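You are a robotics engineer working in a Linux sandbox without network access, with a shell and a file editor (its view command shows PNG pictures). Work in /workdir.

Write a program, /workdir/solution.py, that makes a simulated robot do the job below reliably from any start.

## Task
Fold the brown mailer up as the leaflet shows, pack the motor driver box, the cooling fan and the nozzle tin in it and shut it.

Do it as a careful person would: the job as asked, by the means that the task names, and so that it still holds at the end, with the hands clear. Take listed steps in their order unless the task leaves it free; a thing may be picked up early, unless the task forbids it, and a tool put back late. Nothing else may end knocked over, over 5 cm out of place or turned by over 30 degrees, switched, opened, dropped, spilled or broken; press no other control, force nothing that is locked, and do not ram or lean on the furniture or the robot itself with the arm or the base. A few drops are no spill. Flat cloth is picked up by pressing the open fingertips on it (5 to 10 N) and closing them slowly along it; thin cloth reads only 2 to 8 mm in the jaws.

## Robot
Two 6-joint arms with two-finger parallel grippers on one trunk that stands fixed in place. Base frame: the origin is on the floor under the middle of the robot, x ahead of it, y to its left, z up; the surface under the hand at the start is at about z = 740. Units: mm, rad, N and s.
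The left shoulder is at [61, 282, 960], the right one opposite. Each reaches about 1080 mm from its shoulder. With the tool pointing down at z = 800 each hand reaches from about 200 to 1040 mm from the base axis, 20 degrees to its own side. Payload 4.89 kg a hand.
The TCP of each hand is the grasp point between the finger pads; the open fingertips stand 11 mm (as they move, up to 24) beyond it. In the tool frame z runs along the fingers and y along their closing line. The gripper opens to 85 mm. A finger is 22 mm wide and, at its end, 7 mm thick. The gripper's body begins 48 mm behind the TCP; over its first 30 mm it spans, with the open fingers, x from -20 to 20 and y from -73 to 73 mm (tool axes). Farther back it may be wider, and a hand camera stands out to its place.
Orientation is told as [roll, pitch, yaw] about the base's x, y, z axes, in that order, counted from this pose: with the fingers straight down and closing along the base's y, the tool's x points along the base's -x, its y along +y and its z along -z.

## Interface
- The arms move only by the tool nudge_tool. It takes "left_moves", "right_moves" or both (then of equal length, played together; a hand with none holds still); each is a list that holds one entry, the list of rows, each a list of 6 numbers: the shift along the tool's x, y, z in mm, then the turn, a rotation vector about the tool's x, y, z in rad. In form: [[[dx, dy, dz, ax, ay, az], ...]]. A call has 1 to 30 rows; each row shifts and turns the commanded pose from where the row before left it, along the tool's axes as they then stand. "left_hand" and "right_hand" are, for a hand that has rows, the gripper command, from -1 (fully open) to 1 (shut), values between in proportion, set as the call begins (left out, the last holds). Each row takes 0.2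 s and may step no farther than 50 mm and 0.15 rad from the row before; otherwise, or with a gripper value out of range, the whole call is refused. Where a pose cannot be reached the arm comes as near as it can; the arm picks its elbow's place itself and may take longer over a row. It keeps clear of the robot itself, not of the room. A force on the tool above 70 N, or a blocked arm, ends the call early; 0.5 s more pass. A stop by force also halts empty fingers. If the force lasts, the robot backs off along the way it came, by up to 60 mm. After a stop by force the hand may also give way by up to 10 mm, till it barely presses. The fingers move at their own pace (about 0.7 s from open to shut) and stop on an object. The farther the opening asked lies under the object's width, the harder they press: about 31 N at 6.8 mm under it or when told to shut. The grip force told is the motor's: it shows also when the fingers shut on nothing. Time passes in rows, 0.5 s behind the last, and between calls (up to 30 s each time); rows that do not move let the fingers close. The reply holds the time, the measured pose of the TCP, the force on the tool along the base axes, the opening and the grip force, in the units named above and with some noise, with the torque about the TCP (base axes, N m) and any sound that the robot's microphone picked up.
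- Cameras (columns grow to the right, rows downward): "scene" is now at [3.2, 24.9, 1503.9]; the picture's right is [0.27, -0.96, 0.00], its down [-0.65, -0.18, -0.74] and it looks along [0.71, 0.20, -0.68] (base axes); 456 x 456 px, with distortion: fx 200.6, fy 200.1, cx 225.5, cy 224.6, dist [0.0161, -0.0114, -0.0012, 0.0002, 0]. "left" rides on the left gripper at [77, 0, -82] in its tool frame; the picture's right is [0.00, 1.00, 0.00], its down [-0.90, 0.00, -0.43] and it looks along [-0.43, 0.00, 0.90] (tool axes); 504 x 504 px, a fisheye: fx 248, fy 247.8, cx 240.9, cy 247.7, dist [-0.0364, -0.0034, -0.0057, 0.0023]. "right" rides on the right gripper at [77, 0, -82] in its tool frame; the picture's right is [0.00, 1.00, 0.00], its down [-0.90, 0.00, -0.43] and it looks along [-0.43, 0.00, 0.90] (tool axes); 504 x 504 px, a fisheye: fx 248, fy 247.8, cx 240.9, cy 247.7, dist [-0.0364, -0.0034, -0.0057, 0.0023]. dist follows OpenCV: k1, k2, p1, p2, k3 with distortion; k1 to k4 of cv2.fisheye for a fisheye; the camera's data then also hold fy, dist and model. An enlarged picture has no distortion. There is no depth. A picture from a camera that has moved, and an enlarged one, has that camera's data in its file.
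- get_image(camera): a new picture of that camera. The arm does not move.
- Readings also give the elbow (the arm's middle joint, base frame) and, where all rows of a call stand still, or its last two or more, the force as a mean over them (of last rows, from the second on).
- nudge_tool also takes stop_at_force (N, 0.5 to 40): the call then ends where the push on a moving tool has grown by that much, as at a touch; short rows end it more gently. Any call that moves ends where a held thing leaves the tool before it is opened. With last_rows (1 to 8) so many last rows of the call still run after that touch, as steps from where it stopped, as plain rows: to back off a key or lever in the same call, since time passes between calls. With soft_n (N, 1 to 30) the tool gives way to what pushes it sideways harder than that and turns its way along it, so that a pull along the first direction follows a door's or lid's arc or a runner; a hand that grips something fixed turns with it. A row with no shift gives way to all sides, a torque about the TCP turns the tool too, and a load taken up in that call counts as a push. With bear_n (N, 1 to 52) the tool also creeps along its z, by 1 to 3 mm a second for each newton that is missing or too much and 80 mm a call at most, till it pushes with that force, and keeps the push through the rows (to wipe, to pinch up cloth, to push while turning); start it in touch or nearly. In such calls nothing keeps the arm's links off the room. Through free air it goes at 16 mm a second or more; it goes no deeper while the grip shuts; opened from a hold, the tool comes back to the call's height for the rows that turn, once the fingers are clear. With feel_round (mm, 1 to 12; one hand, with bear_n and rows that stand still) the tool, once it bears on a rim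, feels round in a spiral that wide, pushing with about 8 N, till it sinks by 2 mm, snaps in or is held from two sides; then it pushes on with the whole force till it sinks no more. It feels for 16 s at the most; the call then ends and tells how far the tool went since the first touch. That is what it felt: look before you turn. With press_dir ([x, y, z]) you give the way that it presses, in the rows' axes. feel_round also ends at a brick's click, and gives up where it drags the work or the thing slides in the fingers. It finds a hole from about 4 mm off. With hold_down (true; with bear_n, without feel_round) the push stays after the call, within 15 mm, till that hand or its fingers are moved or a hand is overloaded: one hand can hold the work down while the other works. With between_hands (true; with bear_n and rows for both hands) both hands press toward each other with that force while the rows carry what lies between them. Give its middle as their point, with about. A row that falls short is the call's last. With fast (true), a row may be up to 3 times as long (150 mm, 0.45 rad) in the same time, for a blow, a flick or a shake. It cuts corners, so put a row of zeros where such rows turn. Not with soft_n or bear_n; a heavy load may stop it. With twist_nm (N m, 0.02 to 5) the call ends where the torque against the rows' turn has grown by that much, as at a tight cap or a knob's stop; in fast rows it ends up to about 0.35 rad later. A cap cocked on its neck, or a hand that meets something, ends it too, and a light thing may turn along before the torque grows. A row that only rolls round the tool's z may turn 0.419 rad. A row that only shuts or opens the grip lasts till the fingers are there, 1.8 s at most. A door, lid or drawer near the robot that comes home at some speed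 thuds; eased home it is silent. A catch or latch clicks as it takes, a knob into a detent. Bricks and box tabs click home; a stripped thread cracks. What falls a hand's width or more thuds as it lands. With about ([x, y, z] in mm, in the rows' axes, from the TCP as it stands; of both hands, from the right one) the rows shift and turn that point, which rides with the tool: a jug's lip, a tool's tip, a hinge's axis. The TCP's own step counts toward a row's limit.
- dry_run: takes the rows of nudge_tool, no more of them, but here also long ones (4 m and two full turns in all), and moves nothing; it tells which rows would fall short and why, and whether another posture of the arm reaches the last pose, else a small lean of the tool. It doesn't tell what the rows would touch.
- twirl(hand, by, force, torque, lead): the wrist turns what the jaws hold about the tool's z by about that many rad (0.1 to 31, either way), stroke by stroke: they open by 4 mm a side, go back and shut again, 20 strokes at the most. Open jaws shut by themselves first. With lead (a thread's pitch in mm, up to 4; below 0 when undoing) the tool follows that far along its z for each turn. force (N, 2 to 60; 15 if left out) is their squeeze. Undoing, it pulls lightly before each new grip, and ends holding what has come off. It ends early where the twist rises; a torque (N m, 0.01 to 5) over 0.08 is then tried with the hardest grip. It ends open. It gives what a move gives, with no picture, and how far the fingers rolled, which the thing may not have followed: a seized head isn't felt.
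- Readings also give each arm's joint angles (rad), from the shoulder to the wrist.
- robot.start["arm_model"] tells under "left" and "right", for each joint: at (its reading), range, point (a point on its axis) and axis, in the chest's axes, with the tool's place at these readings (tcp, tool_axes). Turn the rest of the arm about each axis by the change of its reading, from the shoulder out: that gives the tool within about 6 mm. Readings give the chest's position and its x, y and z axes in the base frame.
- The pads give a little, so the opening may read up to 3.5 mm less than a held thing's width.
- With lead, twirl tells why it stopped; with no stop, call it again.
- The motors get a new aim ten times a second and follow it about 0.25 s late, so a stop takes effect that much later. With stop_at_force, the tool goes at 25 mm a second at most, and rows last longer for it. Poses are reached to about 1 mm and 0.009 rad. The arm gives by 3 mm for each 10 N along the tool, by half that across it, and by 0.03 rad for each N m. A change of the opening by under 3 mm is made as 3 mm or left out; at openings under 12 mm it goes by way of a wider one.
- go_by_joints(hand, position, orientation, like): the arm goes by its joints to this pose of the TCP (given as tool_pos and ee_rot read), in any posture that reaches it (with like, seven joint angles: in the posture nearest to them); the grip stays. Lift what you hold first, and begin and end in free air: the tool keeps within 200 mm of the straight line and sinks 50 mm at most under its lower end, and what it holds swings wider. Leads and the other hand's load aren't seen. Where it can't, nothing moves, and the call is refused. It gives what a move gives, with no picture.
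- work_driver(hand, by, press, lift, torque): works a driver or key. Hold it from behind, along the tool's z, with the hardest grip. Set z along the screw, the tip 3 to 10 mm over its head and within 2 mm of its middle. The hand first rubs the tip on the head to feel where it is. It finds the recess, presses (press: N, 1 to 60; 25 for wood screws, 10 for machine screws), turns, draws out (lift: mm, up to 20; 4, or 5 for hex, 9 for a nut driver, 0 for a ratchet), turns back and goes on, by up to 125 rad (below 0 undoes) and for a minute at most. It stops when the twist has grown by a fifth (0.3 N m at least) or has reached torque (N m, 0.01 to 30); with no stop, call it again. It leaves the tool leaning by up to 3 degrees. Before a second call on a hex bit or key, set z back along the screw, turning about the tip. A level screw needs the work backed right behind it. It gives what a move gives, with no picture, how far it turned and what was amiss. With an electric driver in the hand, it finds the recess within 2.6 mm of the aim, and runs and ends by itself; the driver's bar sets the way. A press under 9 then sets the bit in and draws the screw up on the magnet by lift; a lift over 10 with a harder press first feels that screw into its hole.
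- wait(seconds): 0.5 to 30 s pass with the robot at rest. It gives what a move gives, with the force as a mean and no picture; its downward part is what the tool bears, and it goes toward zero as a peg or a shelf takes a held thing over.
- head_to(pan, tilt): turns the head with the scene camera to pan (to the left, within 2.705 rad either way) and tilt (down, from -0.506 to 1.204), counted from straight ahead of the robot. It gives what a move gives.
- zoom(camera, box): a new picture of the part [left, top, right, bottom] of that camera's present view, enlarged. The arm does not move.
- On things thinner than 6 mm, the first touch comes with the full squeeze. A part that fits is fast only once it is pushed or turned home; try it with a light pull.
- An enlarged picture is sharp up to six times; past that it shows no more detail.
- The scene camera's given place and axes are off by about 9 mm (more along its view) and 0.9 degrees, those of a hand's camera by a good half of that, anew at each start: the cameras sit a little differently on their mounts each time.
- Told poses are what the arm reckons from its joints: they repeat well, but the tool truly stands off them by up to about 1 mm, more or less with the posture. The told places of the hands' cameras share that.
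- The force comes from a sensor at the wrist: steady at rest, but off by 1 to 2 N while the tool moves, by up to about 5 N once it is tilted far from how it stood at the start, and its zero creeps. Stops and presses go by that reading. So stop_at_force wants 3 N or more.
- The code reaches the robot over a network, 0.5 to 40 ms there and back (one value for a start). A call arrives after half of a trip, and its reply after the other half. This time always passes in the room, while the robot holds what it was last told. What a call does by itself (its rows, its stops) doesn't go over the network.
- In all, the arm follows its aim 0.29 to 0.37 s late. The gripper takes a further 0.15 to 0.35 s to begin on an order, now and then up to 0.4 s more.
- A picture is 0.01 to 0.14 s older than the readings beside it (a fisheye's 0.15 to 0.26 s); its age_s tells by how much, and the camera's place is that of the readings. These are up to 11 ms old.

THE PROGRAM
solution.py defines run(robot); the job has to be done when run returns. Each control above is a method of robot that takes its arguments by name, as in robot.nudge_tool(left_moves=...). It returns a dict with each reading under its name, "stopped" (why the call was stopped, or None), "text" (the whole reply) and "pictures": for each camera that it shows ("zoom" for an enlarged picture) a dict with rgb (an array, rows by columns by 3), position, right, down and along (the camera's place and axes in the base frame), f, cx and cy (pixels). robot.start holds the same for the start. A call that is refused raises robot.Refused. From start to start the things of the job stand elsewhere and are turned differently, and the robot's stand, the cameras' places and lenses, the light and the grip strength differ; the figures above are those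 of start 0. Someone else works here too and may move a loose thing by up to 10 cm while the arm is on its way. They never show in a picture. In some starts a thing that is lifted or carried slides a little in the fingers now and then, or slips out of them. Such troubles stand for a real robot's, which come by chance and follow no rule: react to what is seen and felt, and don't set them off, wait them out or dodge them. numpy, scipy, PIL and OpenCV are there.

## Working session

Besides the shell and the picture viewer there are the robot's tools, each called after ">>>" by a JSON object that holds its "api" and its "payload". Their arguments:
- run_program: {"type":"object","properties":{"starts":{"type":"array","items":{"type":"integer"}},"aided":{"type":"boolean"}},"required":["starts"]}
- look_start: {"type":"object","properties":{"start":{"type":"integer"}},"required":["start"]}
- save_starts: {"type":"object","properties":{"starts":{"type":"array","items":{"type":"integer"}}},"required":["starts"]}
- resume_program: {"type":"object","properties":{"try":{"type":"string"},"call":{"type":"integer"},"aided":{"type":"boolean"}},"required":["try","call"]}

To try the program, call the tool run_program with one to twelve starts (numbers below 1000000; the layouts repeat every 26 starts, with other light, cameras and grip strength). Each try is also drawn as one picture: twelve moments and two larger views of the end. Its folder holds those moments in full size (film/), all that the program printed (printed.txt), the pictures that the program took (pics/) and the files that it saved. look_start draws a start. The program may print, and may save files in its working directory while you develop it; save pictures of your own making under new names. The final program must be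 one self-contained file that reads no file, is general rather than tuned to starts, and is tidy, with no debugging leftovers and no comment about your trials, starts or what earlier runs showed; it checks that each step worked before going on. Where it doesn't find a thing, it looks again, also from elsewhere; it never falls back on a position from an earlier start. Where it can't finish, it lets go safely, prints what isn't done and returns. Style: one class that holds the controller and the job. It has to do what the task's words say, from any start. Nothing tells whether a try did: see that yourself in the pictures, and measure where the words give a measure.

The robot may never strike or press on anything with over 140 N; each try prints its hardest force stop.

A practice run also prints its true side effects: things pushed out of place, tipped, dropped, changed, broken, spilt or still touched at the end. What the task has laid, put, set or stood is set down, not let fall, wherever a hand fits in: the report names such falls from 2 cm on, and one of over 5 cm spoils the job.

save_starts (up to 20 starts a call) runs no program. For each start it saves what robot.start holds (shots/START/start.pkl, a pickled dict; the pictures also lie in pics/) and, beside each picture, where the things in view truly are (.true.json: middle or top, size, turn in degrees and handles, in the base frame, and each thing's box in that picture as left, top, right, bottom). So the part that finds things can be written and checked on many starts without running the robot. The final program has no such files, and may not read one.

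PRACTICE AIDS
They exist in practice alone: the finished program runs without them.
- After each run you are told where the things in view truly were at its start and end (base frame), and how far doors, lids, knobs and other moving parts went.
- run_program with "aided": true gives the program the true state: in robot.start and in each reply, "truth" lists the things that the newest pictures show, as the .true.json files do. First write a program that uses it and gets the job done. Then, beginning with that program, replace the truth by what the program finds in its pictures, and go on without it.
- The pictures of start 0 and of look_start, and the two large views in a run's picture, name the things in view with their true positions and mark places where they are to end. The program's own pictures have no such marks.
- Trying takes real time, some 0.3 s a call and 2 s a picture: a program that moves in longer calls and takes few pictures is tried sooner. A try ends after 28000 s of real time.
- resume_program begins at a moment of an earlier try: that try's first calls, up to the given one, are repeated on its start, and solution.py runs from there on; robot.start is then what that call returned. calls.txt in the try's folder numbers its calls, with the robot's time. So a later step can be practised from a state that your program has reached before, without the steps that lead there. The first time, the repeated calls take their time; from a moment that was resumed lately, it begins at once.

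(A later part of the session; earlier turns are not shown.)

>>> {"api": "run_program", "payload": {"starts": [30,28,41,33], "aided": true}}

```text
start 30: the program ran to its end; ended at 640 s after 408 calls; force stops 3, the hardest at 103 N; side effects: none; picture: runs/047_start30/film.png
truly, at the start (base frame, mm): brown mailer middle [706.0, 23.0, 741.0], turned -100.0 degrees; motor driver box middle [717.0, 391.0, 748.0], turned 156.0 degrees; brown mailer inside top [710.0, 23.0, 743.0], turned -100.0 degrees; cooling fan middle [757.0, -275.0, 748.0], turned 152.0 degrees; nozzle tin middle [921.0, -249.0, 748.0], turned 77.0 degrees; brown mailer left front ear middle [637.0, 147.0, 741.0], turned to -0.0 degrees (shut 90.0, open 0.0); brown mailer right inner wall middle [671.0, -172.0, 741.0], turned to 0.0 degrees (shut 90.0, open 0.0); brown mailer right wall top middle [677.0, -135.0, 741.0], turned to 0.0 degrees (shut 90.0, open 0.0); brown mailer left inner wall middle [741.0, 218.0, 741.0], turned to 0.0 degrees (shut 90.0, open 0.0); brown mailer left wall top middle [734.0, 182.0, 741.0], turned to 0.0 degrees (shut 90.0, open 0.0); brown mailer left outer wall middle [728.0, 144.0, 741.0], turned to -0.0 degrees (shut 90.0, open 0.0); brown mailer right front ear middle [598.0, -69.0, 741.0], turned to -0.0 degrees (shut 90.0, open 0.0); brown mailer right outer wall middle [684.0, -98.0, 741.0], turned to -0.0 degrees (shut 90.0, open 0.0); brown mailer front wall middle [617.0, 39.0, 741.0], turned to 0.0 degrees (shut 90.0, open 0.0); brown mailer right back ear middle [774.0, -101.0, 741.0], turned to 0.0 degrees (shut 90.0, open 0.0); brown mailer left back ear middle [814.0, 116.0, 741.0], turned to 0.0 degrees (shut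 90.0, open 0.0)
truly, at the end (base frame, mm): brown mailer middle [681.0, -198.0, 741.0], turned -94.0 degrees; motor driver box middle [676.0, 390.0, 748.0], turned 170.0 degrees; brown mailer inside top [685.0, -198.0, 743.0], turned -94.0 degrees; cooling fan middle [709.0, -336.0, 748.0], turned 170.0 degrees; nozzle tin middle [851.0, -325.0, 748.0], turned 53.0 degrees; brown mailer right lid wing middle [748.0, -304.0, 863.0], turned to 21.4 degrees (shut 90.0, open 0.0); brown mailer right wall top middle [675.0, -283.0, 810.0], turned to 93.5 degrees (shut 90.0, open 0.0); brown mailer tuck flap middle [805.0, -207.0, 934.0], turned to -0.0 degrees (shut 90.0, open 0.0); brown mailer right front ear middle [644.0, -280.0, 774.0], turned to 89.5 degrees (shut 90.0, open 0.0); brown mailer lid middle [764.0, -204.0, 859.0], turned to -27.7 degrees (shut 90.0, open 0.0); brown mailer right outer wall middle [675.0, -286.0, 776.0], turned to 89.6 degrees (shut 90.0, open 0.0); brown mailer right inner wall middle [675.0, -279.0, 776.0], turned to 85.9 degrees (shut 90.0, open 0.0); brown mailer front wall middle [625.0, -194.0, 776.0], turned to 90.5 degrees (shut 90.0, open 0.0); brown mailer back wall middle [738.0, -202.0, 776.0], turned to 89.5 degrees (shut 90.0, open 0.0); brown mailer left wall top middle [688.0, -113.0, 810.0], turned to 93.8 degrees (shut 90.0, open 0.0); brown mailer left lid wing middle [772.0, -102.0, 859.0], turned to -0.1 degrees (shut 90.0, open 0.0)
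truly, parts that move: brown mailer left front ear turns from 90 (shut) to 0 (open) degrees: -0 at the start, -78.8 to 171.3 on the way, 89.5 at the end; brown mailer right inner wall turns from 90 (shut) to 0 (open) degrees: 0 at the start, -0.1 to 126.8 on the way, 85.9 at the end; brown mailer right wall top turns from 90 (shut) to 0 (open) degrees: 0 at the start, -0.3 to 95.2 on the way, 93.5 at the end; brown mailer left inner wall turns from 90 (shut) to 0 (open) degrees: 0 at the start, 0 to 135.2 on the way, 85.6 at the end; brown mailer left wall top turns from 90 (shut) to 0 (open) degrees: 0 at the start, -1.3 to 94.9 on the way, 93.8 at the end; brown mailer left outer wall turns from 90 (shut) to 0 (open) degrees: -0 at the start, -1 to 90.5 on the way, 89.6 at the end; brown mailer right front ear turns from 90 (shut) to 0 (open) degrees: -0 at the start, -78.8 to 169.1 on the way, 89.5 at the end; brown mailer right outer wall turns from 90 (shut) to 0 (open) degrees: -0 at the start, -0 to 90.4 on the way, 89.6 at the end
  >> 211 the right forearm leant on something, up to 20 N
  >> 238 heard: click, click
  >> 297 heard: click, click
Trying again, because stopped in row 7 (left hand): the force on the tool passed its limit at 103 N (the readings are from after the stop); the commanded pose is now the measured one.
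trouble #300 t461 off[55.3  1.2  1.5] tilt18
Trying again, because the left walls are not between the fingers.
trouble #334 t517 off[ 50.4  11.7 -10.8] tilt23
Trying again, because the left walls are not between the fingers.
trouble #369 t573 off[-2.6 -1.  -0.3]
Stopped, because the left walls are not between the fingers. Not done: roll and lock the left side; pack the motor driver box; pack the cooling fan; pack the nozzle tin; fold the tuck flap; fold the right wing; fold the left wing; shut the lid.
trouble #403 t630 off[-3.6 -1.2 -0.2]

start 28: the program ran to its end; ended at 754 s after 491 calls; force stops 2, the hardest at 103 N; side effects: none; picture: runs/047_start28/film.png
truly, at the start (base frame, mm): brown mailer middle [812.0, -27.0, 741.0], turned 9.0 degrees; motor driver box middle [702.0, 326.0, 748.0], turned 101.0 degrees; brown mailer inside top [811.0, -23.0, 743.0], turned 9.0 degrees; cooling fan middle [738.0, -316.0, 748.0], turned -34.0 degrees; nozzle tin middle [649.0, -181.0, 748.0], turned -92.0 degrees; brown mailer left front ear middle [717.0, -133.0, 741.0], turned to -0.0 degrees (shut 90.0, open 0.0); brown mailer front wall middle [826.0, -116.0, 741.0], turned to 0.0 degrees (shut 90.0, open 0.0); brown mailer left wall top middle [653.0, -52.0, 741.0], turned to 0.0 degrees (shut 90.0, open 0.0); brown mailer left inner wall middle [616.0, -58.0, 741.0], turned to 0.0 degrees (shut 90.0, open 0.0); brown mailer left outer wall middle [690.0, -46.0, 741.0], turned to -0.0 degrees (shut 90.0, open 0.0); brown mailer left lid wing middle [682.0, 135.0, 741.0], turned to 0.0 degrees (shut 90.0, open 0.0); brown mailer tuck flap middle [770.0, 236.0, 741.0], turned to -0.0 degrees (shut 90.0, open 0.0); brown mailer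 lid middle [783.0, 151.0, 741.0], turned to -0.0 degrees (shut 90.0, open 0.0); brown mailer left back ear middle [689.0, 44.0, 741.0], turned to 0.0 degrees (shut 90.0, open 0.0); brown mailer right front ear middle [935.0, -98.0, 741.0], turned to -0.0 degrees (shut 90.0, open 0.0); brown mailer back wall middle [797.0, 63.0, 741.0], turned to -0.0 degrees (shut 90.0, open 0.0)
truly, at the end (base frame, mm): brown mailer middle [714.0, -107.0, 741.0], turned -101.0 degrees; motor driver box middle [652.0, 349.0, 748.0], turned 170.0 degrees; brown mailer inside top [718.0, -108.0, 743.0], turned -101.0 degrees; cooling fan middle [809.0, -331.0, 748.0], turned -9.0 degrees; nozzle tin middle [697.0, -381.0, 748.0], turned -117.0 degrees; brown mailer right lid wing middle [768.0, -220.0, 863.0], turned to 21.2 degrees (shut 90.0, open 0.0); brown mailer right wall top middle [698.0, -191.0, 810.0], turned to 93.4 degrees (shut 90.0, open 0.0); brown mailer right front ear middle [667.0, -185.0, 775.0], turned to 89.5 degrees (shut 90.0, open 0.0); brown mailer right outer wall middle [697.0, -194.0, 776.0], turned to 89.6 degrees (shut 90.0, open 0.0); brown mailer right inner wall middle [699.0, -187.0, 776.0], turned to 86.0 degrees (shut 90.0, open 0.0); brown mailer left wall top middle [731.0, -23.0, 810.0], turned to 93.3 degrees (shut 90.0, open 0.0); brown mailer tuck flap middle [836.0, -131.0, 934.0], turned to -0.0 degrees (shut 90.0, open 0.0); brown mailer left front ear middle [700.0, -18.0, 775.0], turned to 89.5 degrees (shut 90.0, open 0.0); brown mailer left lid wing middle [815.0, -22.0, 859.0], turned to 0.1 degrees (shut 90.0, open 0.0); brown mailer left outer wall middle [731.0, -20.0, 776.0], turned to 89.6 degrees (shut 90.0, open 0.0); brown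 mailer lid middle [796.0, -123.0, 859.0], turned to -28.3 degrees (shut 90.0, open 0.0)
truly, parts that move: brown mailer left front ear turns from 90 (shut) to 0 (open) degrees: -0 at the start, -78.8 to 172 on the way, 89.5 at the end; brown mailer front wall turns from 90 (shut) to 0 (open) degrees: 0 at the start, 0 to 161.8 on the way, 90.2 at the end; brown mailer left wall top turns from 90 (shut) to 0 (open) degrees: 0 at the start, -1.4 to 94.9 on the way, 93.3 at the end; brown mailer left inner wall turns from 90 (shut) to 0 (open) degrees: 0 at the start, -0.1 to 134.9 on the way, 86.1 at the end; brown mailer left outer wall turns from 90 (shut) to 0 (open) degrees: -0 at the start, -0.3 to 90.4 on the way, 89.6 at the end; brown mailer left lid wing turns from 90 (shut) to 0 (open) degrees: 0 at the start, 0 to 0.1 on the way, 0.1 at the end; brown mailer tuck flap turns from 90 (shut) to 0 (open) degrees: -0 at the start, -0 to -0 on the way, -0 at the end; brown mailer lid turns from 90 (shut) to 0 (open) degrees: -0 at the start, -65.4 to 1.1 on the way, -28.3 at the end
  >> 266 heard: click, click
  >> 324 heard: click, click
Trying again, because stopped in row 7 (left hand): the force on the tool passed its limit at 103 N (the readings are from after the stop); the commanded pose is now the measured one.
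trouble #327 t492 off[60.1  0.3  2. ] tilt19
Trying again, because the mailer's outline is not clear.
trouble #366 t549 off[21.7 22.3  1.5] tilt6
Trying again, because the left tabs did not click.
trouble #426 t648 off[ 3.9  1.2 -2.4]
Stopped, because the left tabs did not click. Not done: roll and lock the left side; pack the motor driver box; pack the cooling fan; pack the nozzle tin; fold the tuck flap; fold the right wing; fold the left wing; shut the lid.
trouble #486 t744 off[-3.  -3.4 -5.8]

start 41: the program ran to its end; ended at 478 s after 332 calls; force stops 0; side effects: none; picture: runs/047_start41/film.png
truly, at the start (base frame, mm): brown mailer middle [759.0, 183.0, 741.0], turned -60.0 degrees; motor driver box middle [756.0, 425.0, 748.0], turned 94.0 degrees; brown mailer inside top [762.0, 185.0, 743.0], turned -60.0 degrees; cooling fan middle [877.0, -85.0, 748.0], turned 88.0 degrees; nozzle tin middle [832.0, -195.0, 748.0], turned -116.0 degrees; brown mailer left inner wall middle [659.0, 354.0, 741.0], turned to 0.0 degrees (shut 90.0, open 0.0); brown mailer left wall top middle [678.0, 322.0, 741.0], turned to 0.0 degrees (shut 90.0, open 0.0); brown mailer left front ear middle [626.0, 233.0, 741.0], turned to -0.0 degrees (shut 90.0, open 0.0); brown mailer left outer wall middle [697.0, 289.0, 741.0], turned to -0.0 degrees (shut 90.0, open 0.0); brown mailer left back ear middle [781.0, 323.0, 741.0], turned to 0.0 degrees (shut 90.0, open 0.0); brown mailer front wall middle [680.0, 137.0, 741.0], turned to 0.0 degrees (shut 90.0, open 0.0); brown mailer left lid wing middle [863.0, 362.0, 741.0], turned to 0.0 degrees (shut 90.0, open 0.0); brown mailer back wall middle [837.0, 229.0, 741.0], turned to -0.0 degrees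 (shut 90.0, open 0.0); brown mailer right front ear middle [737.0, 43.0, 741.0], turned to -0.0 degrees (shut 90.0, open 0.0)
truly, at the end (base frame, mm): brown mailer middle [710.0, 75.0, 741.0], turned -99.0 degrees; motor driver box middle [720.0, 493.0, 748.0], turned 170.0 degrees; brown mailer inside top [714.0, 74.0, 743.0], turned -99.0 degrees; cooling fan middle [848.0, -298.0, 748.0], turned 80.0 degrees; nozzle tin middle [747.0, -262.0, 748.0], turned -137.0 degrees; brown mailer right inner wall middle [681.0, -119.0, 754.0], turned to 21.7 degrees (shut 90.0, open 0.0); brown mailer right wall top middle [686.0, -84.0, 742.0], turned to -1.0 degrees (shut 90.0, open 0.0); brown mailer right outer wall middle [691.0, -47.0, 742.0], turned to 0.1 degrees (shut 90.0, open 0.0); brown mailer right lid wing middle [796.0, -40.0, 856.0], turned to 21.3 degrees (shut 90.0, open 0.0); brown mailer right back ear middle [737.0, -16.0, 780.0], turned to 87.3 degrees (shut 90.0, open 0.0); brown mailer right front ear middle [666.0, -6.0, 775.0], turned to 87.0 degrees (shut 90.0, open 0.0); brown mailer lid middle [818.0, 58.0, 850.0], turned to -26.7 degrees (shut 90.0, open 0.0); brown mailer back wall middle [774.0, 65.0, 775.0], turned to 75.9 degrees (shut 90.0, open 0.0); brown mailer front wall middle [654.0, 83.0, 776.0], turned to 90.0 degrees (shut 90.0, open 0.0); brown mailer tuck flap middle [873.0, 50.0, 915.0], turned to -0.0 degrees (shut 90.0, open 0.0); brown mailer left inner wall middle [740.0, 271.0, 742.0], turned to -0.1 degrees (shut 90.0, open 0.0)
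truly, parts that move: brown mailer left inner wall turns from 90 (shut) to 0 (open) degrees: 0 at the start, -0.1 to 0 on the way, -0.1 at the end; brown mailer left wall top turns from 90 (shut) to 0 (open) degrees: 0 at the start, 0 to 1 on the way, 0.8 at the end; brown mailer left front ear turns from 90 (shut) to 0 (open) degrees: -0 at the start, -78.8 to 0.2 on the way, -40.5 at the end; brown mailer left outer wall turns from 90 (shut) to 0 (open) degrees: -0 at the start, -0 to 0.7 on the way, 0.1 at the end; brown mailer left back ear turns from 90 (shut) to 0 (open) degrees: 0 at the start, -51.2 to 0.1 on the way, -22.9 at the end; brown mailer front wall turns from 90 (shut) to 0 (open) degrees: 0 at the start, 0 to 162 on the way, 90 at the end; brown mailer left lid wing turns from 90 (shut) to 0 (open) degrees: 0 at the start, 0 to 0 on the way, 0 at the end; brown mailer back wall turns from 90 (shut) to 0 (open) degrees: -0 at the start, -0 to 153.8 on the way, 75.9 at the end
  >> 231 the right forearm leant on something, up to 42 N
Trying again, because stopped in row 9 (right hand): the arm was blocked (forearm on something outside); the commanded pose is now the measured one.
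trouble #231 t327 off[-0.4 -0.3 -0.3]
  >> 234 the right forearm leant on something, up to 29 N
  >> 235 the right forearm leant on something, up to 5 N
  >> 236 the right forearm leant on something, up to 7 N
  >> 237 the right forearm leant on something, up to 6 N
  >> 241 the right forearm leant on something, up to 6 N
  >> 246 the right forearm leant on something, up to 5 N
  >> 247 the right forearm leant on something, up to 6 N
  >> 251 the right forearm leant on something, up to 7 N
  >> 253 the right forearm leant on something, up to 9 N
  >> 254 the right forearm leant on something, up to 9 N
  >> 255 the right forearm leant on something, up to 8 N
  >> 259 the right forearm leant on something, up to 11 N
  >> 263 the right forearm leant on something, up to 42 N
Trying again, because stopped in row 9 (right hand): the arm was blocked (forearm on something outside); the commanded pose is now the measured one.
trouble #263 t375 off[-0.1 -0.5 -0.1]
  >> 265 the right forearm leant on something, up to 26 N
  >> 266 the right forearm leant on something, up to 50 N
  >> 295 the right forearm leant on something, up to 37 N
Trying again, because stopped in row 9 (right hand): the arm was blocked (forearm on something outside); the commanded pose is now the measured one.
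trouble #295 t422 off[ 0.3 -0.   0. ]
  >> 297 the right forearm leant on something, up to 20 N
  >> 298 the right forearm leant on something, up to 58 N
  >> 327 the right forearm leant on something, up to 41 N
Stopped, because stopped in row 9 (right hand): the arm was blocked (forearm on something outside); the commanded pose is now the measured one. Not done: roll and lock the right side; fold the left front ear in; fold the left back ear in; roll and lock the left side; pack the motor driver box; pack the cooling fan; pack the nozzle tin; fold the tuck flap; fold the right wing; fold the left wing; shut the lid.
trouble #327 t468 off[ 0.2 -0.1  0. ]
  >> 329 the right forearm leant on something, up to 34 N
  >> 330 the right forearm leant on something, up to 54 N

start 33: the program ran to its end; ended at 777 s after 536 calls; force stops 0; side effects: none; picture: runs/047_start33/film.png
truly, at the start (base frame, mm): brown mailer middle [744.0, 43.0, 741.0], turned -93.0 degrees; motor driver box middle [900.0, 248.0, 748.0], turned 70.0 degrees; brown mailer inside top [748.0, 43.0, 743.0], turned -93.0 degrees; cooling fan middle [982.0, -141.0, 748.0], turned 85.0 degrees; nozzle tin middle [754.0, -243.0, 748.0], turned -169.0 degrees; brown mailer left inner wall middle [752.0, 241.0, 741.0], turned to 0.0 degrees (shut 90.0, open 0.0); brown mailer left wall top middle [751.0, 204.0, 741.0], turned to 0.0 degrees (shut 90.0, open 0.0); brown mailer left outer wall middle [749.0, 166.0, 741.0], turned to -0.0 degrees (shut 90.0, open 0.0); brown mailer left front ear middle [659.0, 157.0, 741.0], turned to -0.0 degrees (shut 90.0, open 0.0); brown mailer right inner wall middle [735.0, -154.0, 741.0], turned to 0.0 degrees (shut 90.0, open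 0.0); brown mailer right wall top middle [736.0, -117.0, 741.0], turned to 0.0 degrees (shut 90.0, open 0.0); brown mailer right front ear middle [649.0, -63.0, 741.0], turned to -0.0 degrees (shut 90.0, open 0.0); brown mailer left back ear middle [838.0, 149.0, 741.0], turned to 0.0 degrees (shut 90.0, open 0.0); brown mailer right outer wall middle [738.0, -79.0, 741.0], turned to -0.0 degrees (shut 90.0, open 0.0); brown mailer front wall middle [653.0, 48.0, 741.0], turned to 0.0 degrees (shut 90.0, open 0.0); brown mailer left lid wing middle [928.0, 138.0, 741.0], turned to 0.0 degrees (shut 90.0, open 0.0)
truly, at the end (base frame, mm): brown mailer middle [699.0, 5.0, 741.0], turned -100.0 degrees; brown mailer right wall top middle [684.0, -79.0, 810.0], turned to 93.5 degrees (shut 90.0, open 0.0); brown mailer left wall top middle [713.0, 89.0, 810.0], turned to 92.8 degrees (shut 90.0, open 0.0); brown mailer right front ear middle [653.0, -73.0, 775.0], turned to 89.5 degrees (shut 90.0, open 0.0); brown mailer right outer wall middle [684.0, -82.0, 776.0], turned to 89.6 degrees (shut 90.0, open 0.0); brown mailer right lid wing middle [687.0, -69.0, 783.0], turned to 93.9 degrees (shut 90.0, open 0.0); brown mailer right inner wall middle [685.0, -75.0, 776.0], turned to 85.9 degrees (shut 90.0, open 0.0); brown mailer left outer wall middle [713.0, 93.0, 776.0], turned to 89.6 degrees (shut 90.0, open 0.0); brown mailer left lid wing middle [713.0, 79.0, 783.0], turned to 94.4 degrees (shut 90.0, open 0.0); brown mailer left inner wall middle [712.0, 86.0, 776.0], turned to 86.6 degrees (shut 90.0, open 0.0); brown mailer lid middle [699.0, 5.0, 808.0], turned to 91.5 degrees (shut 90.0, open 0.0); brown mailer front wall middle [642.0, 15.0, 776.0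], turned to 89.3 degrees (shut 90.0, open 0.0); brown mailer tuck flap middle [645.0, 15.0, 775.0], turned to 88.1 degrees (shut 90.0, open 0.0)
truly, parts that move: brown mailer left inner wall turns from 90 (shut) to 0 (open) degrees: 0 at the start, 0 to 135.4 on the way, 86.6 at the end; brown mailer left wall top turns from 90 (shut) to 0 (open) degrees: 0 at the start, -1.2 to 94.4 on the way, 92.8 at the end; brown mailer left outer wall turns from 90 (shut) to 0 (open) degrees: -0 at the start, -1 to 90.4 on the way, 89.6 at the end; brown mailer left front ear turns from 90 (shut) to 0 (open) degrees: -0 at the start, -78.8 to 172 on the way, 89.5 at the end; brown mailer right inner wall turns from 90 (shut) to 0 (open) degrees: 0 at the start, 0 to 132.1 on the way, 85.9 at the end; brown mailer right wall top turns from 90 (shut) to 0 (open) degrees: 0 at the start, -1.1 to 95.1 on the way, 93.5 at the end; brown mailer right front ear turns from 90 (shut) to 0 (open) degrees: -0 at the start, -78.8 to 170.7 on the way, 89.5 at the end; brown mailer left back ear turns from 90 (shut) to 0 (open) degrees: 0 at the start, -69.1 to 172 on the way, 89.5 at the end
  >> 251 heard: click, click
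  >> 311 heard: click, click
The mailer is folded, packed and shut.
```

```bash
cd /workdir && wc -l dev/*.py && cat dev/mk.sh
```

```text
    28 dev/arm.py
    24 dev/cam.py
   253 dev/core.py
    67 dev/dbg.py
    16 dev/e1.py
     9 dev/e10.py
    14 dev/e11.py
    13 dev/e12.py
    30 dev/e13.py
    11 dev/e14.py
    13 dev/e15.py
    12 dev/e16.py
    21 dev/e17.py
    14 dev/e18.py
    16 dev/e2.py
    12 dev/e3.py
    33 dev/e4.py
    16 dev/e5.py
    18 dev/e6.py
    13 dev/e7.py
    29 dev/e8.py
    10 dev/e9.py
   211 dev/fold.py
    81 dev/geo.py
    10 dev/ikcheck.py
   270 dev/items.py
    70 dev/lib.py
   156 dev/lid.py
    13 dev/mont.py
    23 dev/off.py
   167 dev/see.py
     5 dev/st.py
   124 dev/vis.py
   116 dev/vis2.py
  1918 total
#!/bin/bash
cd /workdir; cat dev/core.py dev/dbg.py dev/vis.py dev/vis2.py dev/see.py dev/items.py dev/fold.py dev/lid.py dev/$1.py > solution.py; python3 -c "import ast;ast.parse(open('solution.py').read())"; date
```

```bash
cd /workdir && cat dev/core.py dev/dbg.py dev/e18.py
```

```text
import contextlib
import math
import re

import cv2
import numpy as np
from scipy.optimize import least_squares
from scipy.spatial.transform import Rotation

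TABLE = 740.0
HALF = 1.4
GIVE = 0.3
TRIES = 4
RIDGE = (82.5, 18, 73)
UP = np.array([0.0, 0, 1])
DOWN = np.diag([-1.0, 1.0, -1.0])
UPRIGHT = np.array([[0.0, -1, 0], [-1, 0, 0], [0, 0, -1]])
HAND = {1: "right", -1: "left"}
SHOULDER = {1: np.array([60.0, -420]), -1: np.array([60.0, 420])}
DRIVER, FAN, TIN = "motor driver box", "cooling fan", "nozzle tin"
ITEMS = {DRIVER: (82, 50, 17), FAN: (50, 50, 16), TIN: (45, 45, 16)}
SLOTS = {DRIVER: (-40, 3.5), FAN: (22, 27), TIN: (19, -24.5)}


def vec(*values):
    return np.array(values, float)


def sin(degrees):
    return math.sin(math.radians(degrees))


def cos(degrees):
    return math.cos(math.radians(degrees))


def turn(axis, degrees):
    axis = np.asarray(axis, float)
    return Rotation.from_rotvec(axis / np.linalg.norm(axis) * math.radians(degrees)).as_matrix()


def spin(degrees):
    return turn((0, 0, 1), degrees)


def attitude(roll=0.0, lean=0.0, toward=0.0):
    """Tool axes in the mailer's frame: rolled about the vertical, then the wrist leant toward an azimuth."""
    return turn((-sin(toward), cos(toward), 0), lean) @ spin(roll) @ UPRIGHT


def tip_reach(opening):
    """How far the fingertips stand beyond the TCP."""
    return math.sqrt(57.0 ** 2 - (opening / 2 - 6.3) ** 2) - 32.95


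def standoff(att, normal):
    """How far the middle of the shut fingertips is from a plane that they touch."""
    x, y, z = att.T @ -normal
    pad = 6 * abs(x) + 5 * math.hypot(x, z) - 5 * z + 6.5 * abs(y)
    return max(pad, 7.5 * abs(x) + 13 * abs(y) - 7 * z)


def mirrored(points):
    return [(-u, v) for u, v in reversed(points)]


def symmetric(half):
    return list(half) + mirrored(half)


def make_panels():
    """name: (parent, point on the crease, crease axis, outline), all on the flat blank."""
    notch = [(11 * sin(a), -125.5 + 11 * cos(a)) for a in (15, 45, 70, 90)]
    corner = [(54 + 18 * cos(a), 279 + 18 * sin(a)) for a in (0, 22, 45, 68, 90)]
    panels = {
        "base": (None, (0, 0), (1, 0, 0), symmetric([(88.3, -56.5), (88.3, 56.5)])),
        "front": ("base", (0, -56.5), (-1, 0, 0), symmetric(notch + [(85, -125.5), (85, -56.5)])),
        "back": ("base", (0, 56.5), (1, 0, 0), symmetric([(85, 56.5), (85, 125.7)])),
        "lid": ("back", (0, 125.7), (1, 0, 0), symmetric([(77.2, 125.7), (77.2, 235.1)])),
        "tuck": ("lid", (0, 235.1), (1, 0, 0), symmetric([(72, 235.1)] + corner)),
    }
    ear = [(85, 59.3), (134, 59.3), (137.3, 62.5), (137.3, 108), (113, 122), (85, 123.5)]
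    wing = [(77.2, 128.5), (87, 130), (100, 136), (115, 148), (127, 161), (137, 175), (137, 208), (77.2, 228)]
    right = {
        "front_ear": ("front", 85, [(u, -v) for u, v in reversed(ear)]),
        "back_ear": ("back", 85, ear),
        "wing": ("lid", 77.2, wing),
        "outer": ("base", 88.3, [(88.3, -58), (157.4, -58), (157.4, 58), (88.3, 58)]),
        "top": ("outer", 157.4, [(157.4, -54), (164.1, -54), (164.1, 54), (157.4, 54)]),
        "inner": ("top", 164.1, [(164.1, -54), (230.5, -50.5), (230.5, 50.5), (164.1, 54)]),
    }
    for side, hand in HAND.items():
        for name, (parent, u, outline) in right.items():
            parent = f"{hand}_{parent}" if parent in right else parent
            outline = outline if side > 0 else mirrored(outline)
            panels[f"{hand}_{name}"] = (parent, (side * u, 0), (0, -side, 0), outline)
    return panels


PANELS = make_panels()


def fold(angles):
    """Rotation and shift of each panel from the flat blank, for these crease angles."""
    placed = {}
    for name, (parent, point, axis, _) in PANELS.items():
        if parent is None:
            placed[name] = (np.eye(3), np.zeros(3))
            continue
        rot, shift = placed[parent]
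        pivot, bend = vec(*point, HALF), turn(axis, angles.get(name, 0.0))
        placed[name] = (rot @ bend, shift + rot @ (pivot - bend @ pivot))
    return placed


def on_panel(name, angles, u, v, z=HALF):
    """Where a point of the flat blank lies at these crease angles, and how its panel is turned."""
    rot, shift = fold(angles)[name]
    return rot @ vec(u, v, z) + shift, rot


def against(name, angles, u, v, att, gap=0.0):
    """Place and attitude of shut fingertips that touch the outside of a panel."""
    point, rot = on_panel(name, angles, u, v, 0)
    return point - rot[:, 2] * (standoff(att, -rot[:, 2]) + gap), att


class Setback(Exception):
    """A step did not work."""


class Motion:
    def __init__(self, robot):
        self.robot = robot
        self.reading = robot.start
        self.aim = {hand: self.pose(hand) for hand in HAND.values()}
        self.opening = {hand: max(0.0, min(85.0, robot.start[f"{hand}_gripper_width"])) for hand in HAND.values()}
        self.origin, self.yaw, self.angles = vec(0, 0, TABLE), 0.0, {}
        self.clicks, self.locked = 0, set()
        self.mounts = {camera: np.zeros(6) for camera in ("scene", "left", "right")}
        self.wide = self.table = self.spots = self.bare = None
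        self.bias = np.zeros(3)
        self.places, self.packed = {}, []
        self.holding, self.load = {}, None

    def pose(self, hand):
        rot = Rotation.from_euler("xyz", self.reading[f"{hand}_ee_rot"]).as_matrix() @ DOWN
        return np.array(self.reading[f"{hand}_tool_pos"], float), rot

    def rows(self, hand, path, step, pivot):
        """Rows that lead the commanded pose along the path, with the pivot on straight lines, and the pose after each."""
        pos, rot = self.aim[hand]
        rows, poses = [], []
        for goal, goal_rot, *pace in path:
            twist = Rotation.from_matrix(rot.T @ goal_rot).as_rotvec()
            begin, end = pos + rot @ pivot, goal + goal_rot @ pivot
            stride = pace[0] if pace and pace[0] else step
            way = np.linalg.norm(end - begin)
            swing = np.linalg.norm(np.cross(twist, pivot))
            count = max(1, math.ceil(max(way / stride, (way + swing) / 49.5, np.linalg.norm(twist) / 0.148)))
            part = Rotation.from_rotvec(twist / count).as_matrix()
            for k in range(1, count + 1):
                ahead = begin + (end - begin) * k / count - rot @ part @ pivot
                rows.append([float(x) for x in (*(rot.T @ (ahead - pos)), *(twist / count))])
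                pos, rot = ahead, rot @ part
                poses.append((pos, rot))
        return rows, poses

    def move(self, paths, step=45.0, openings=None, pivot=(0, 0, 0), carrying=False, **options):
        """Leads one hand or both along paths of base-frame poses."""
        plans = {hand: self.rows(hand, path, step, vec(*pivot)) for hand, path in paths.items()}
        total = max(len(rows) for rows, _ in plans.values())
        for rows, poses in plans.values():
            poses += [poses[-1]] * (total - len(rows))
            rows += [[0.0] * 6] * (total - len(rows))
        for first in range(0, total, 30):
            call = dict(options)
            for hand, (rows, _) in plans.items():
                call[f"{hand}_moves"] = [rows[first:first + 30]]
                if first == 0 and (openings or {}).get(hand) is not None:
                    self.opening[hand] = openings[hand]
                    call[f"{hand}_hand"] = 1 - 2 * openings[hand] / 85
            self.reading = self.robot.nudge_tool(**call)
            stopped = self.reading["stopped"] or ("out of reach" if "out of reach" in self.reading["text"] else None)
            self.clicks += self.reading["text"].count("click")
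            for hand, (_, poses) in plans.items():
                self.aim[hand] = self.pose(hand) if stopped else poses[min(first + 30, total) - 1]
            if stopped and "stop_at_force" in options and "left the tool" not in stopped and "reach" not in stopped:
                return True
            if stopped and (carrying or "left the tool" not in stopped):
                raise Setback(stopped)
            if stopped:
                row = re.search(r"row (\d+)", stopped)
                done = min(first + (int(row.group(1)) if row else 1), total) - 1
                return self.move({hand: poses[done:] for hand, (_, poses) in plans.items()}, 49, None, pivot, **options)

    @staticmethod
    def fingertip(side, opening, finger):
        """Tool-frame place of the fingertips' middle (finger 0) or of one pad's tip (finger 1 or -1)."""
        return vec(0, -side * finger * opening / 2, tip_reach(opening))

    def path(self, side, points, opening=None, finger=0):
        """Base-frame poses for fingertip places and attitudes in the mailer's frame, mirrored for the left hand."""
        tip = self.fingertip(side, self.opening[HAND[side]] if opening is None else opening, finger)
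        frame = spin(self.yaw) @ np.diag([float(side), 1, 1])
        poses = []
        for point, att, *pace in points:
            rot = frame @ att @ np.diag([1.0, side, 1])
            poses.append((self.origin + frame @ vec(*point) - rot @ tip, rot, *pace))
        return poses

    def go(self, side, points, opening=None, step=45.0, finger=0, **options):
        hand = HAND[side]
        pivot = self.fingertip(side, self.opening[hand] if opening is None else opening, finger)
        return self.move({hand: self.path(side, points, opening, finger)}, step, {hand: opening}, pivot, **options)

    def tip(self, side, finger=0, aimed=False):
        """Measured or commanded place of the fingertips in the mailer's frame, mirrored for the left."""
        hand = HAND[side]
        pos, rot = self.aim[hand] if aimed else self.pose(hand)
        tip = pos + rot @ self.fingertip(side, self.opening[hand], finger)
        return vec(side, 1, 1) * (spin(self.yaw).T @ (tip - self.origin))

    def settle(self, side):
        """In free air the measured place tells where the commanded one is."""
        hand = HAND[side]
        self.aim[hand] = (self.pose(hand)[0], self.aim[hand][1])

    def width(self, side):
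        return self.reading[f"{HAND[side]}_gripper_width"]

    def force(self, side):
        return vec(side, 1, 1) * (spin(self.yaw).T @ np.array(self.reading[f"{HAND[side]}_wrist_force"]))

    def bear(self, side, way, newtons, points=(), rows=0, finger=0, **options):
        """Pushes with a force in a direction of the mailer's frame, first at rest and then along the points."""
        hand = HAND[side]
        way = spin(self.yaw) @ (vec(side, 1, 1) * way)
        path = [self.aim[hand]] * rows + self.path(side, points, None, finger)
        press = [float(x) for x in self.aim[hand][1].T @ way]
        self.move({hand: path}, bear_n=newtons, press_dir=press, **options)
        pos, rot = self.aim[hand]
        self.aim[hand] = (pos + way * (way @ (self.pose(hand)[0] - pos) + GIVE * newtons), rot)

    def still(self, side, rows=1, opening=None):
        hand = HAND[side]
        self.move({hand: [self.aim[hand]] * rows}, openings={hand: opening})

    def let_go(self, side, height=110):
        hand = HAND[side]
        self.holding.pop(side, None)
        self.move({hand: [(self.aim[hand][0] + height * UP, self.aim[hand][1])]})
        self.settle(side)

np.set_printoptions(precision=1, suppress=True, linewidth=220)
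TN={'front wall':'front','back wall':'back','lid':'lid','tuck flap':'tuck'}
for _h in ('left','right'):
    for _a,_b in (('front ear','front_ear'),('back ear','back_ear'),('lid wing','wing'),('outer wall','outer'),('wall top','top'),('inner wall','inner')): TN[f'{_h} {_a}']=f'{_h}_{_b}'
ab=lambda n:''.join(w[0] for w in n.split('_')) if '_' in n else n
class Spy:
    """wraps the robot: counts calls, keeps the newest truth"""
    def __init__(s,robot): s.r=robot; s.start=robot.start; s.Refused=robot.Refused; s.n=0; s.T={}; s.note(robot.start)
    def note(s,r):
        if r.get('truth') is not None:
            s.fresh={t['name'].replace('brown mailer ',''):t for t in r['truth']}; s.T.update(s.fresh)
        for l in r.get('text','').split('\n'):
            if any(w in l for w in ('heard','short of','fell short','leant','out of reach')): print('  >>',s.n,l[:200])
        return r
    def __getattr__(s,k):
        def f(**a):
            s.n+=1; return s.note(getattr(s.r,k)(**a))
        return f
class Dbg:
    shown={}
    def true_angles(s): return {TN[n]:t['now'] for n,t in s.robot.fresh.items() if n in TN}
    def true_pose(s):
        from scipy.optimize import least_squares
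        T=s.robot.T; F=s.robot.fresh; m=T['brown mailer']
        P={'front wall':(0,-56.5),'back wall':(0,56.5),'left outer wall':(-88.3,0),'right outer wall':(88.3,0)}
        pairs=[((0,0),m['centre'][:2])]+[(P[n],F[n]['pivot'][:2]) for n in P if n in F]
        for h,sd in (('left',-1),('right',1)):
            n=h+' inner wall'
            if n in F and abs(F[n]['centre'][2]-741.4)<1.5 and abs(F[n]['now'])<3: pairs+=[((sd*198.1,0),F[n]['centre'][:2]),((sd*224.4,0),F[n]['handles'][0][:2]),((sd*164.1,0),F[n]['pivot'][:2])]
        def res(x): return np.r_[np.concatenate([x[:2]+spin(x[2])[:2,:2]@vec(*a)-b for a,b in pairs]),x[2]-m['yaw']]
        return least_squares(res,vec(*m['centre'][:2],m['yaw'])).x
    def use_truth(s):
        x=s.true_pose(); s.origin=vec(x[0],x[1],TABLE); s.yaw=x[2]
    saved=[]
    def report(s,views,count,expected):
        import pickle
        if not hasattr(s.robot,'fresh'): print('loc',s.robot.n,s.place,count,{k:round(s.angles[k]) for k in expected}); return
        x=s.true_pose(); d=(spin(s.yaw).T@(vec(x[0],x[1],TABLE)-s.origin))[:2]; A={TN[n]:t['now'] for n,t in s.robot.T.items() if n in TN}
        print(f"loc #{s.robot.n} n{count} err{np.r_[d,x[2]-s.yaw]} "+' '.join(f"{ab(k)}={A[k]:.0f}({s.angles.get(k,0)-A[k]:+.0f})" for k in A if k in expected))
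        import copy
        s.saved.append(copy.deepcopy(dict(views=[{k:(np.uint8(w) if k=='rgb' else w) for k,w in v.items() if k!='evidence'} for v in views],true=x,A=A,mounts=s.mounts,expected=expected,est=s.place,angles=dict(s.angles),n=s.robot.n,state={k:getattr(s,k) for k in ('origin','yaw','angles','mounts','opening','aim','table','places','clicks','locked','bias','packed','holding','load')})))
        pickle.dump(s.saved,open('locs.pkl','wb'))
    quiet=()
    def log(s,tag,side=None,finger=0,item=None):
        if s.quiet is True or any(q in tag for q in s.quiet): return
        out=f"{tag} #{s.robot.n} t{s.reading['time_s']:.0f}"
        if side: out+=f" tip{s.tip(side,finger)} F{s.force(side)} w{s.reading[HAND[side]+'_gripper_width']:.0f}/{s.reading[HAND[side]+'_gripper_force']:.0f}"
        if hasattr(s.robot,'fresh'):
            if item:
                t=s.robot.T.get(item[0]); print(out,t and f"err{spin(s.yaw)[:2,:2].T@(vec(*t['centre'][:2])-item[1])} {wrapped(t['yaw']-item[2],90):.0f} z{t['centre'][2]:.0f}"); return
            x=s.true_pose(); d=(spin(s.yaw).T@(vec(x[0],x[1],TABLE)-s.origin))[:2]
            out+=f" off{np.r_[d,x[2]-s.yaw]} "+('tilt%d '%s.robot.T['brown mailer']['tilt'] if s.robot.T['brown mailer']['tilt'] else '')+' '.join(f'{ab(n)}={a:.0f}' for n,a in sorted(s.true_angles().items()) if abs(a)>1.5 and abs(a-s.shown.get(n,999))>1.4)
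            s.shown.update({n:a for n,a in s.true_angles().items() if abs(a-s.shown.get(n,999))>1.4})
        print(out)
    def snap(s,c=(0,20,60),half=200):
        if not hasattr(s,'_cam'): s._cam=s.robot.start.get('pictures',{}).get('scene') or s.robot.get_image(camera='scene')['pictures']['scene']
        cam=s._cam; q=s.origin+spin(s.yaw)@vec(*c)-cam['position']; z=q@cam['along']
        x=cam['cx']+cam['f']*(q@cam['right'])/z; y=cam['cy']+cam['f']*(q@cam['down'])/z; h=cam['f']*half/z
        s.robot.zoom(camera='scene',box=[int(x-h),int(y-h),int(x+h),int(y+h)])
    def restore(s,state):
        for k,v in state.items(): setattr(s,k,v)
        s.wide=s.look('scene')
    first=last=None
    def pick_steps(s,steps):
        names=[w for w,*_ in steps]; a=next((k for k,n in enumerate(names) if s.first and s.first in n),0); b=next((k+1 for k,n in enumerate(names) if s.last and s.last in n),len(names))
        return steps[a:b]
class Job(Shutting,Dbg):
    quiet=('STEP','set ','parked','held','edge','peeled','carried','curled','motor driver box 0','cooling fan 0','nozzle tin 0','ear','rolled','foot','pressed 1','28','lid bent','wing 140','tuck 113','lid 66')
    def report(s,*a):
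        import io,contextlib
        with contextlib.redirect_stdout(io.StringIO()) as f: Dbg.report(s,*a)
        open('locs.txt','a').write(f.getvalue())
    def log(s,tag,*a,**k):
        import io,contextlib
        q=s.quiet; s.quiet=()
        with contextlib.redirect_stdout(io.StringIO()) as f: Dbg.log(s,tag,*a,**k)
        s.quiet=q; open('locs.txt','a').write(f.getvalue())
        if tag=='trouble': print(f.getvalue()[:200].rstrip())
def run(robot):
    Job(Spy(robot)).run()
```

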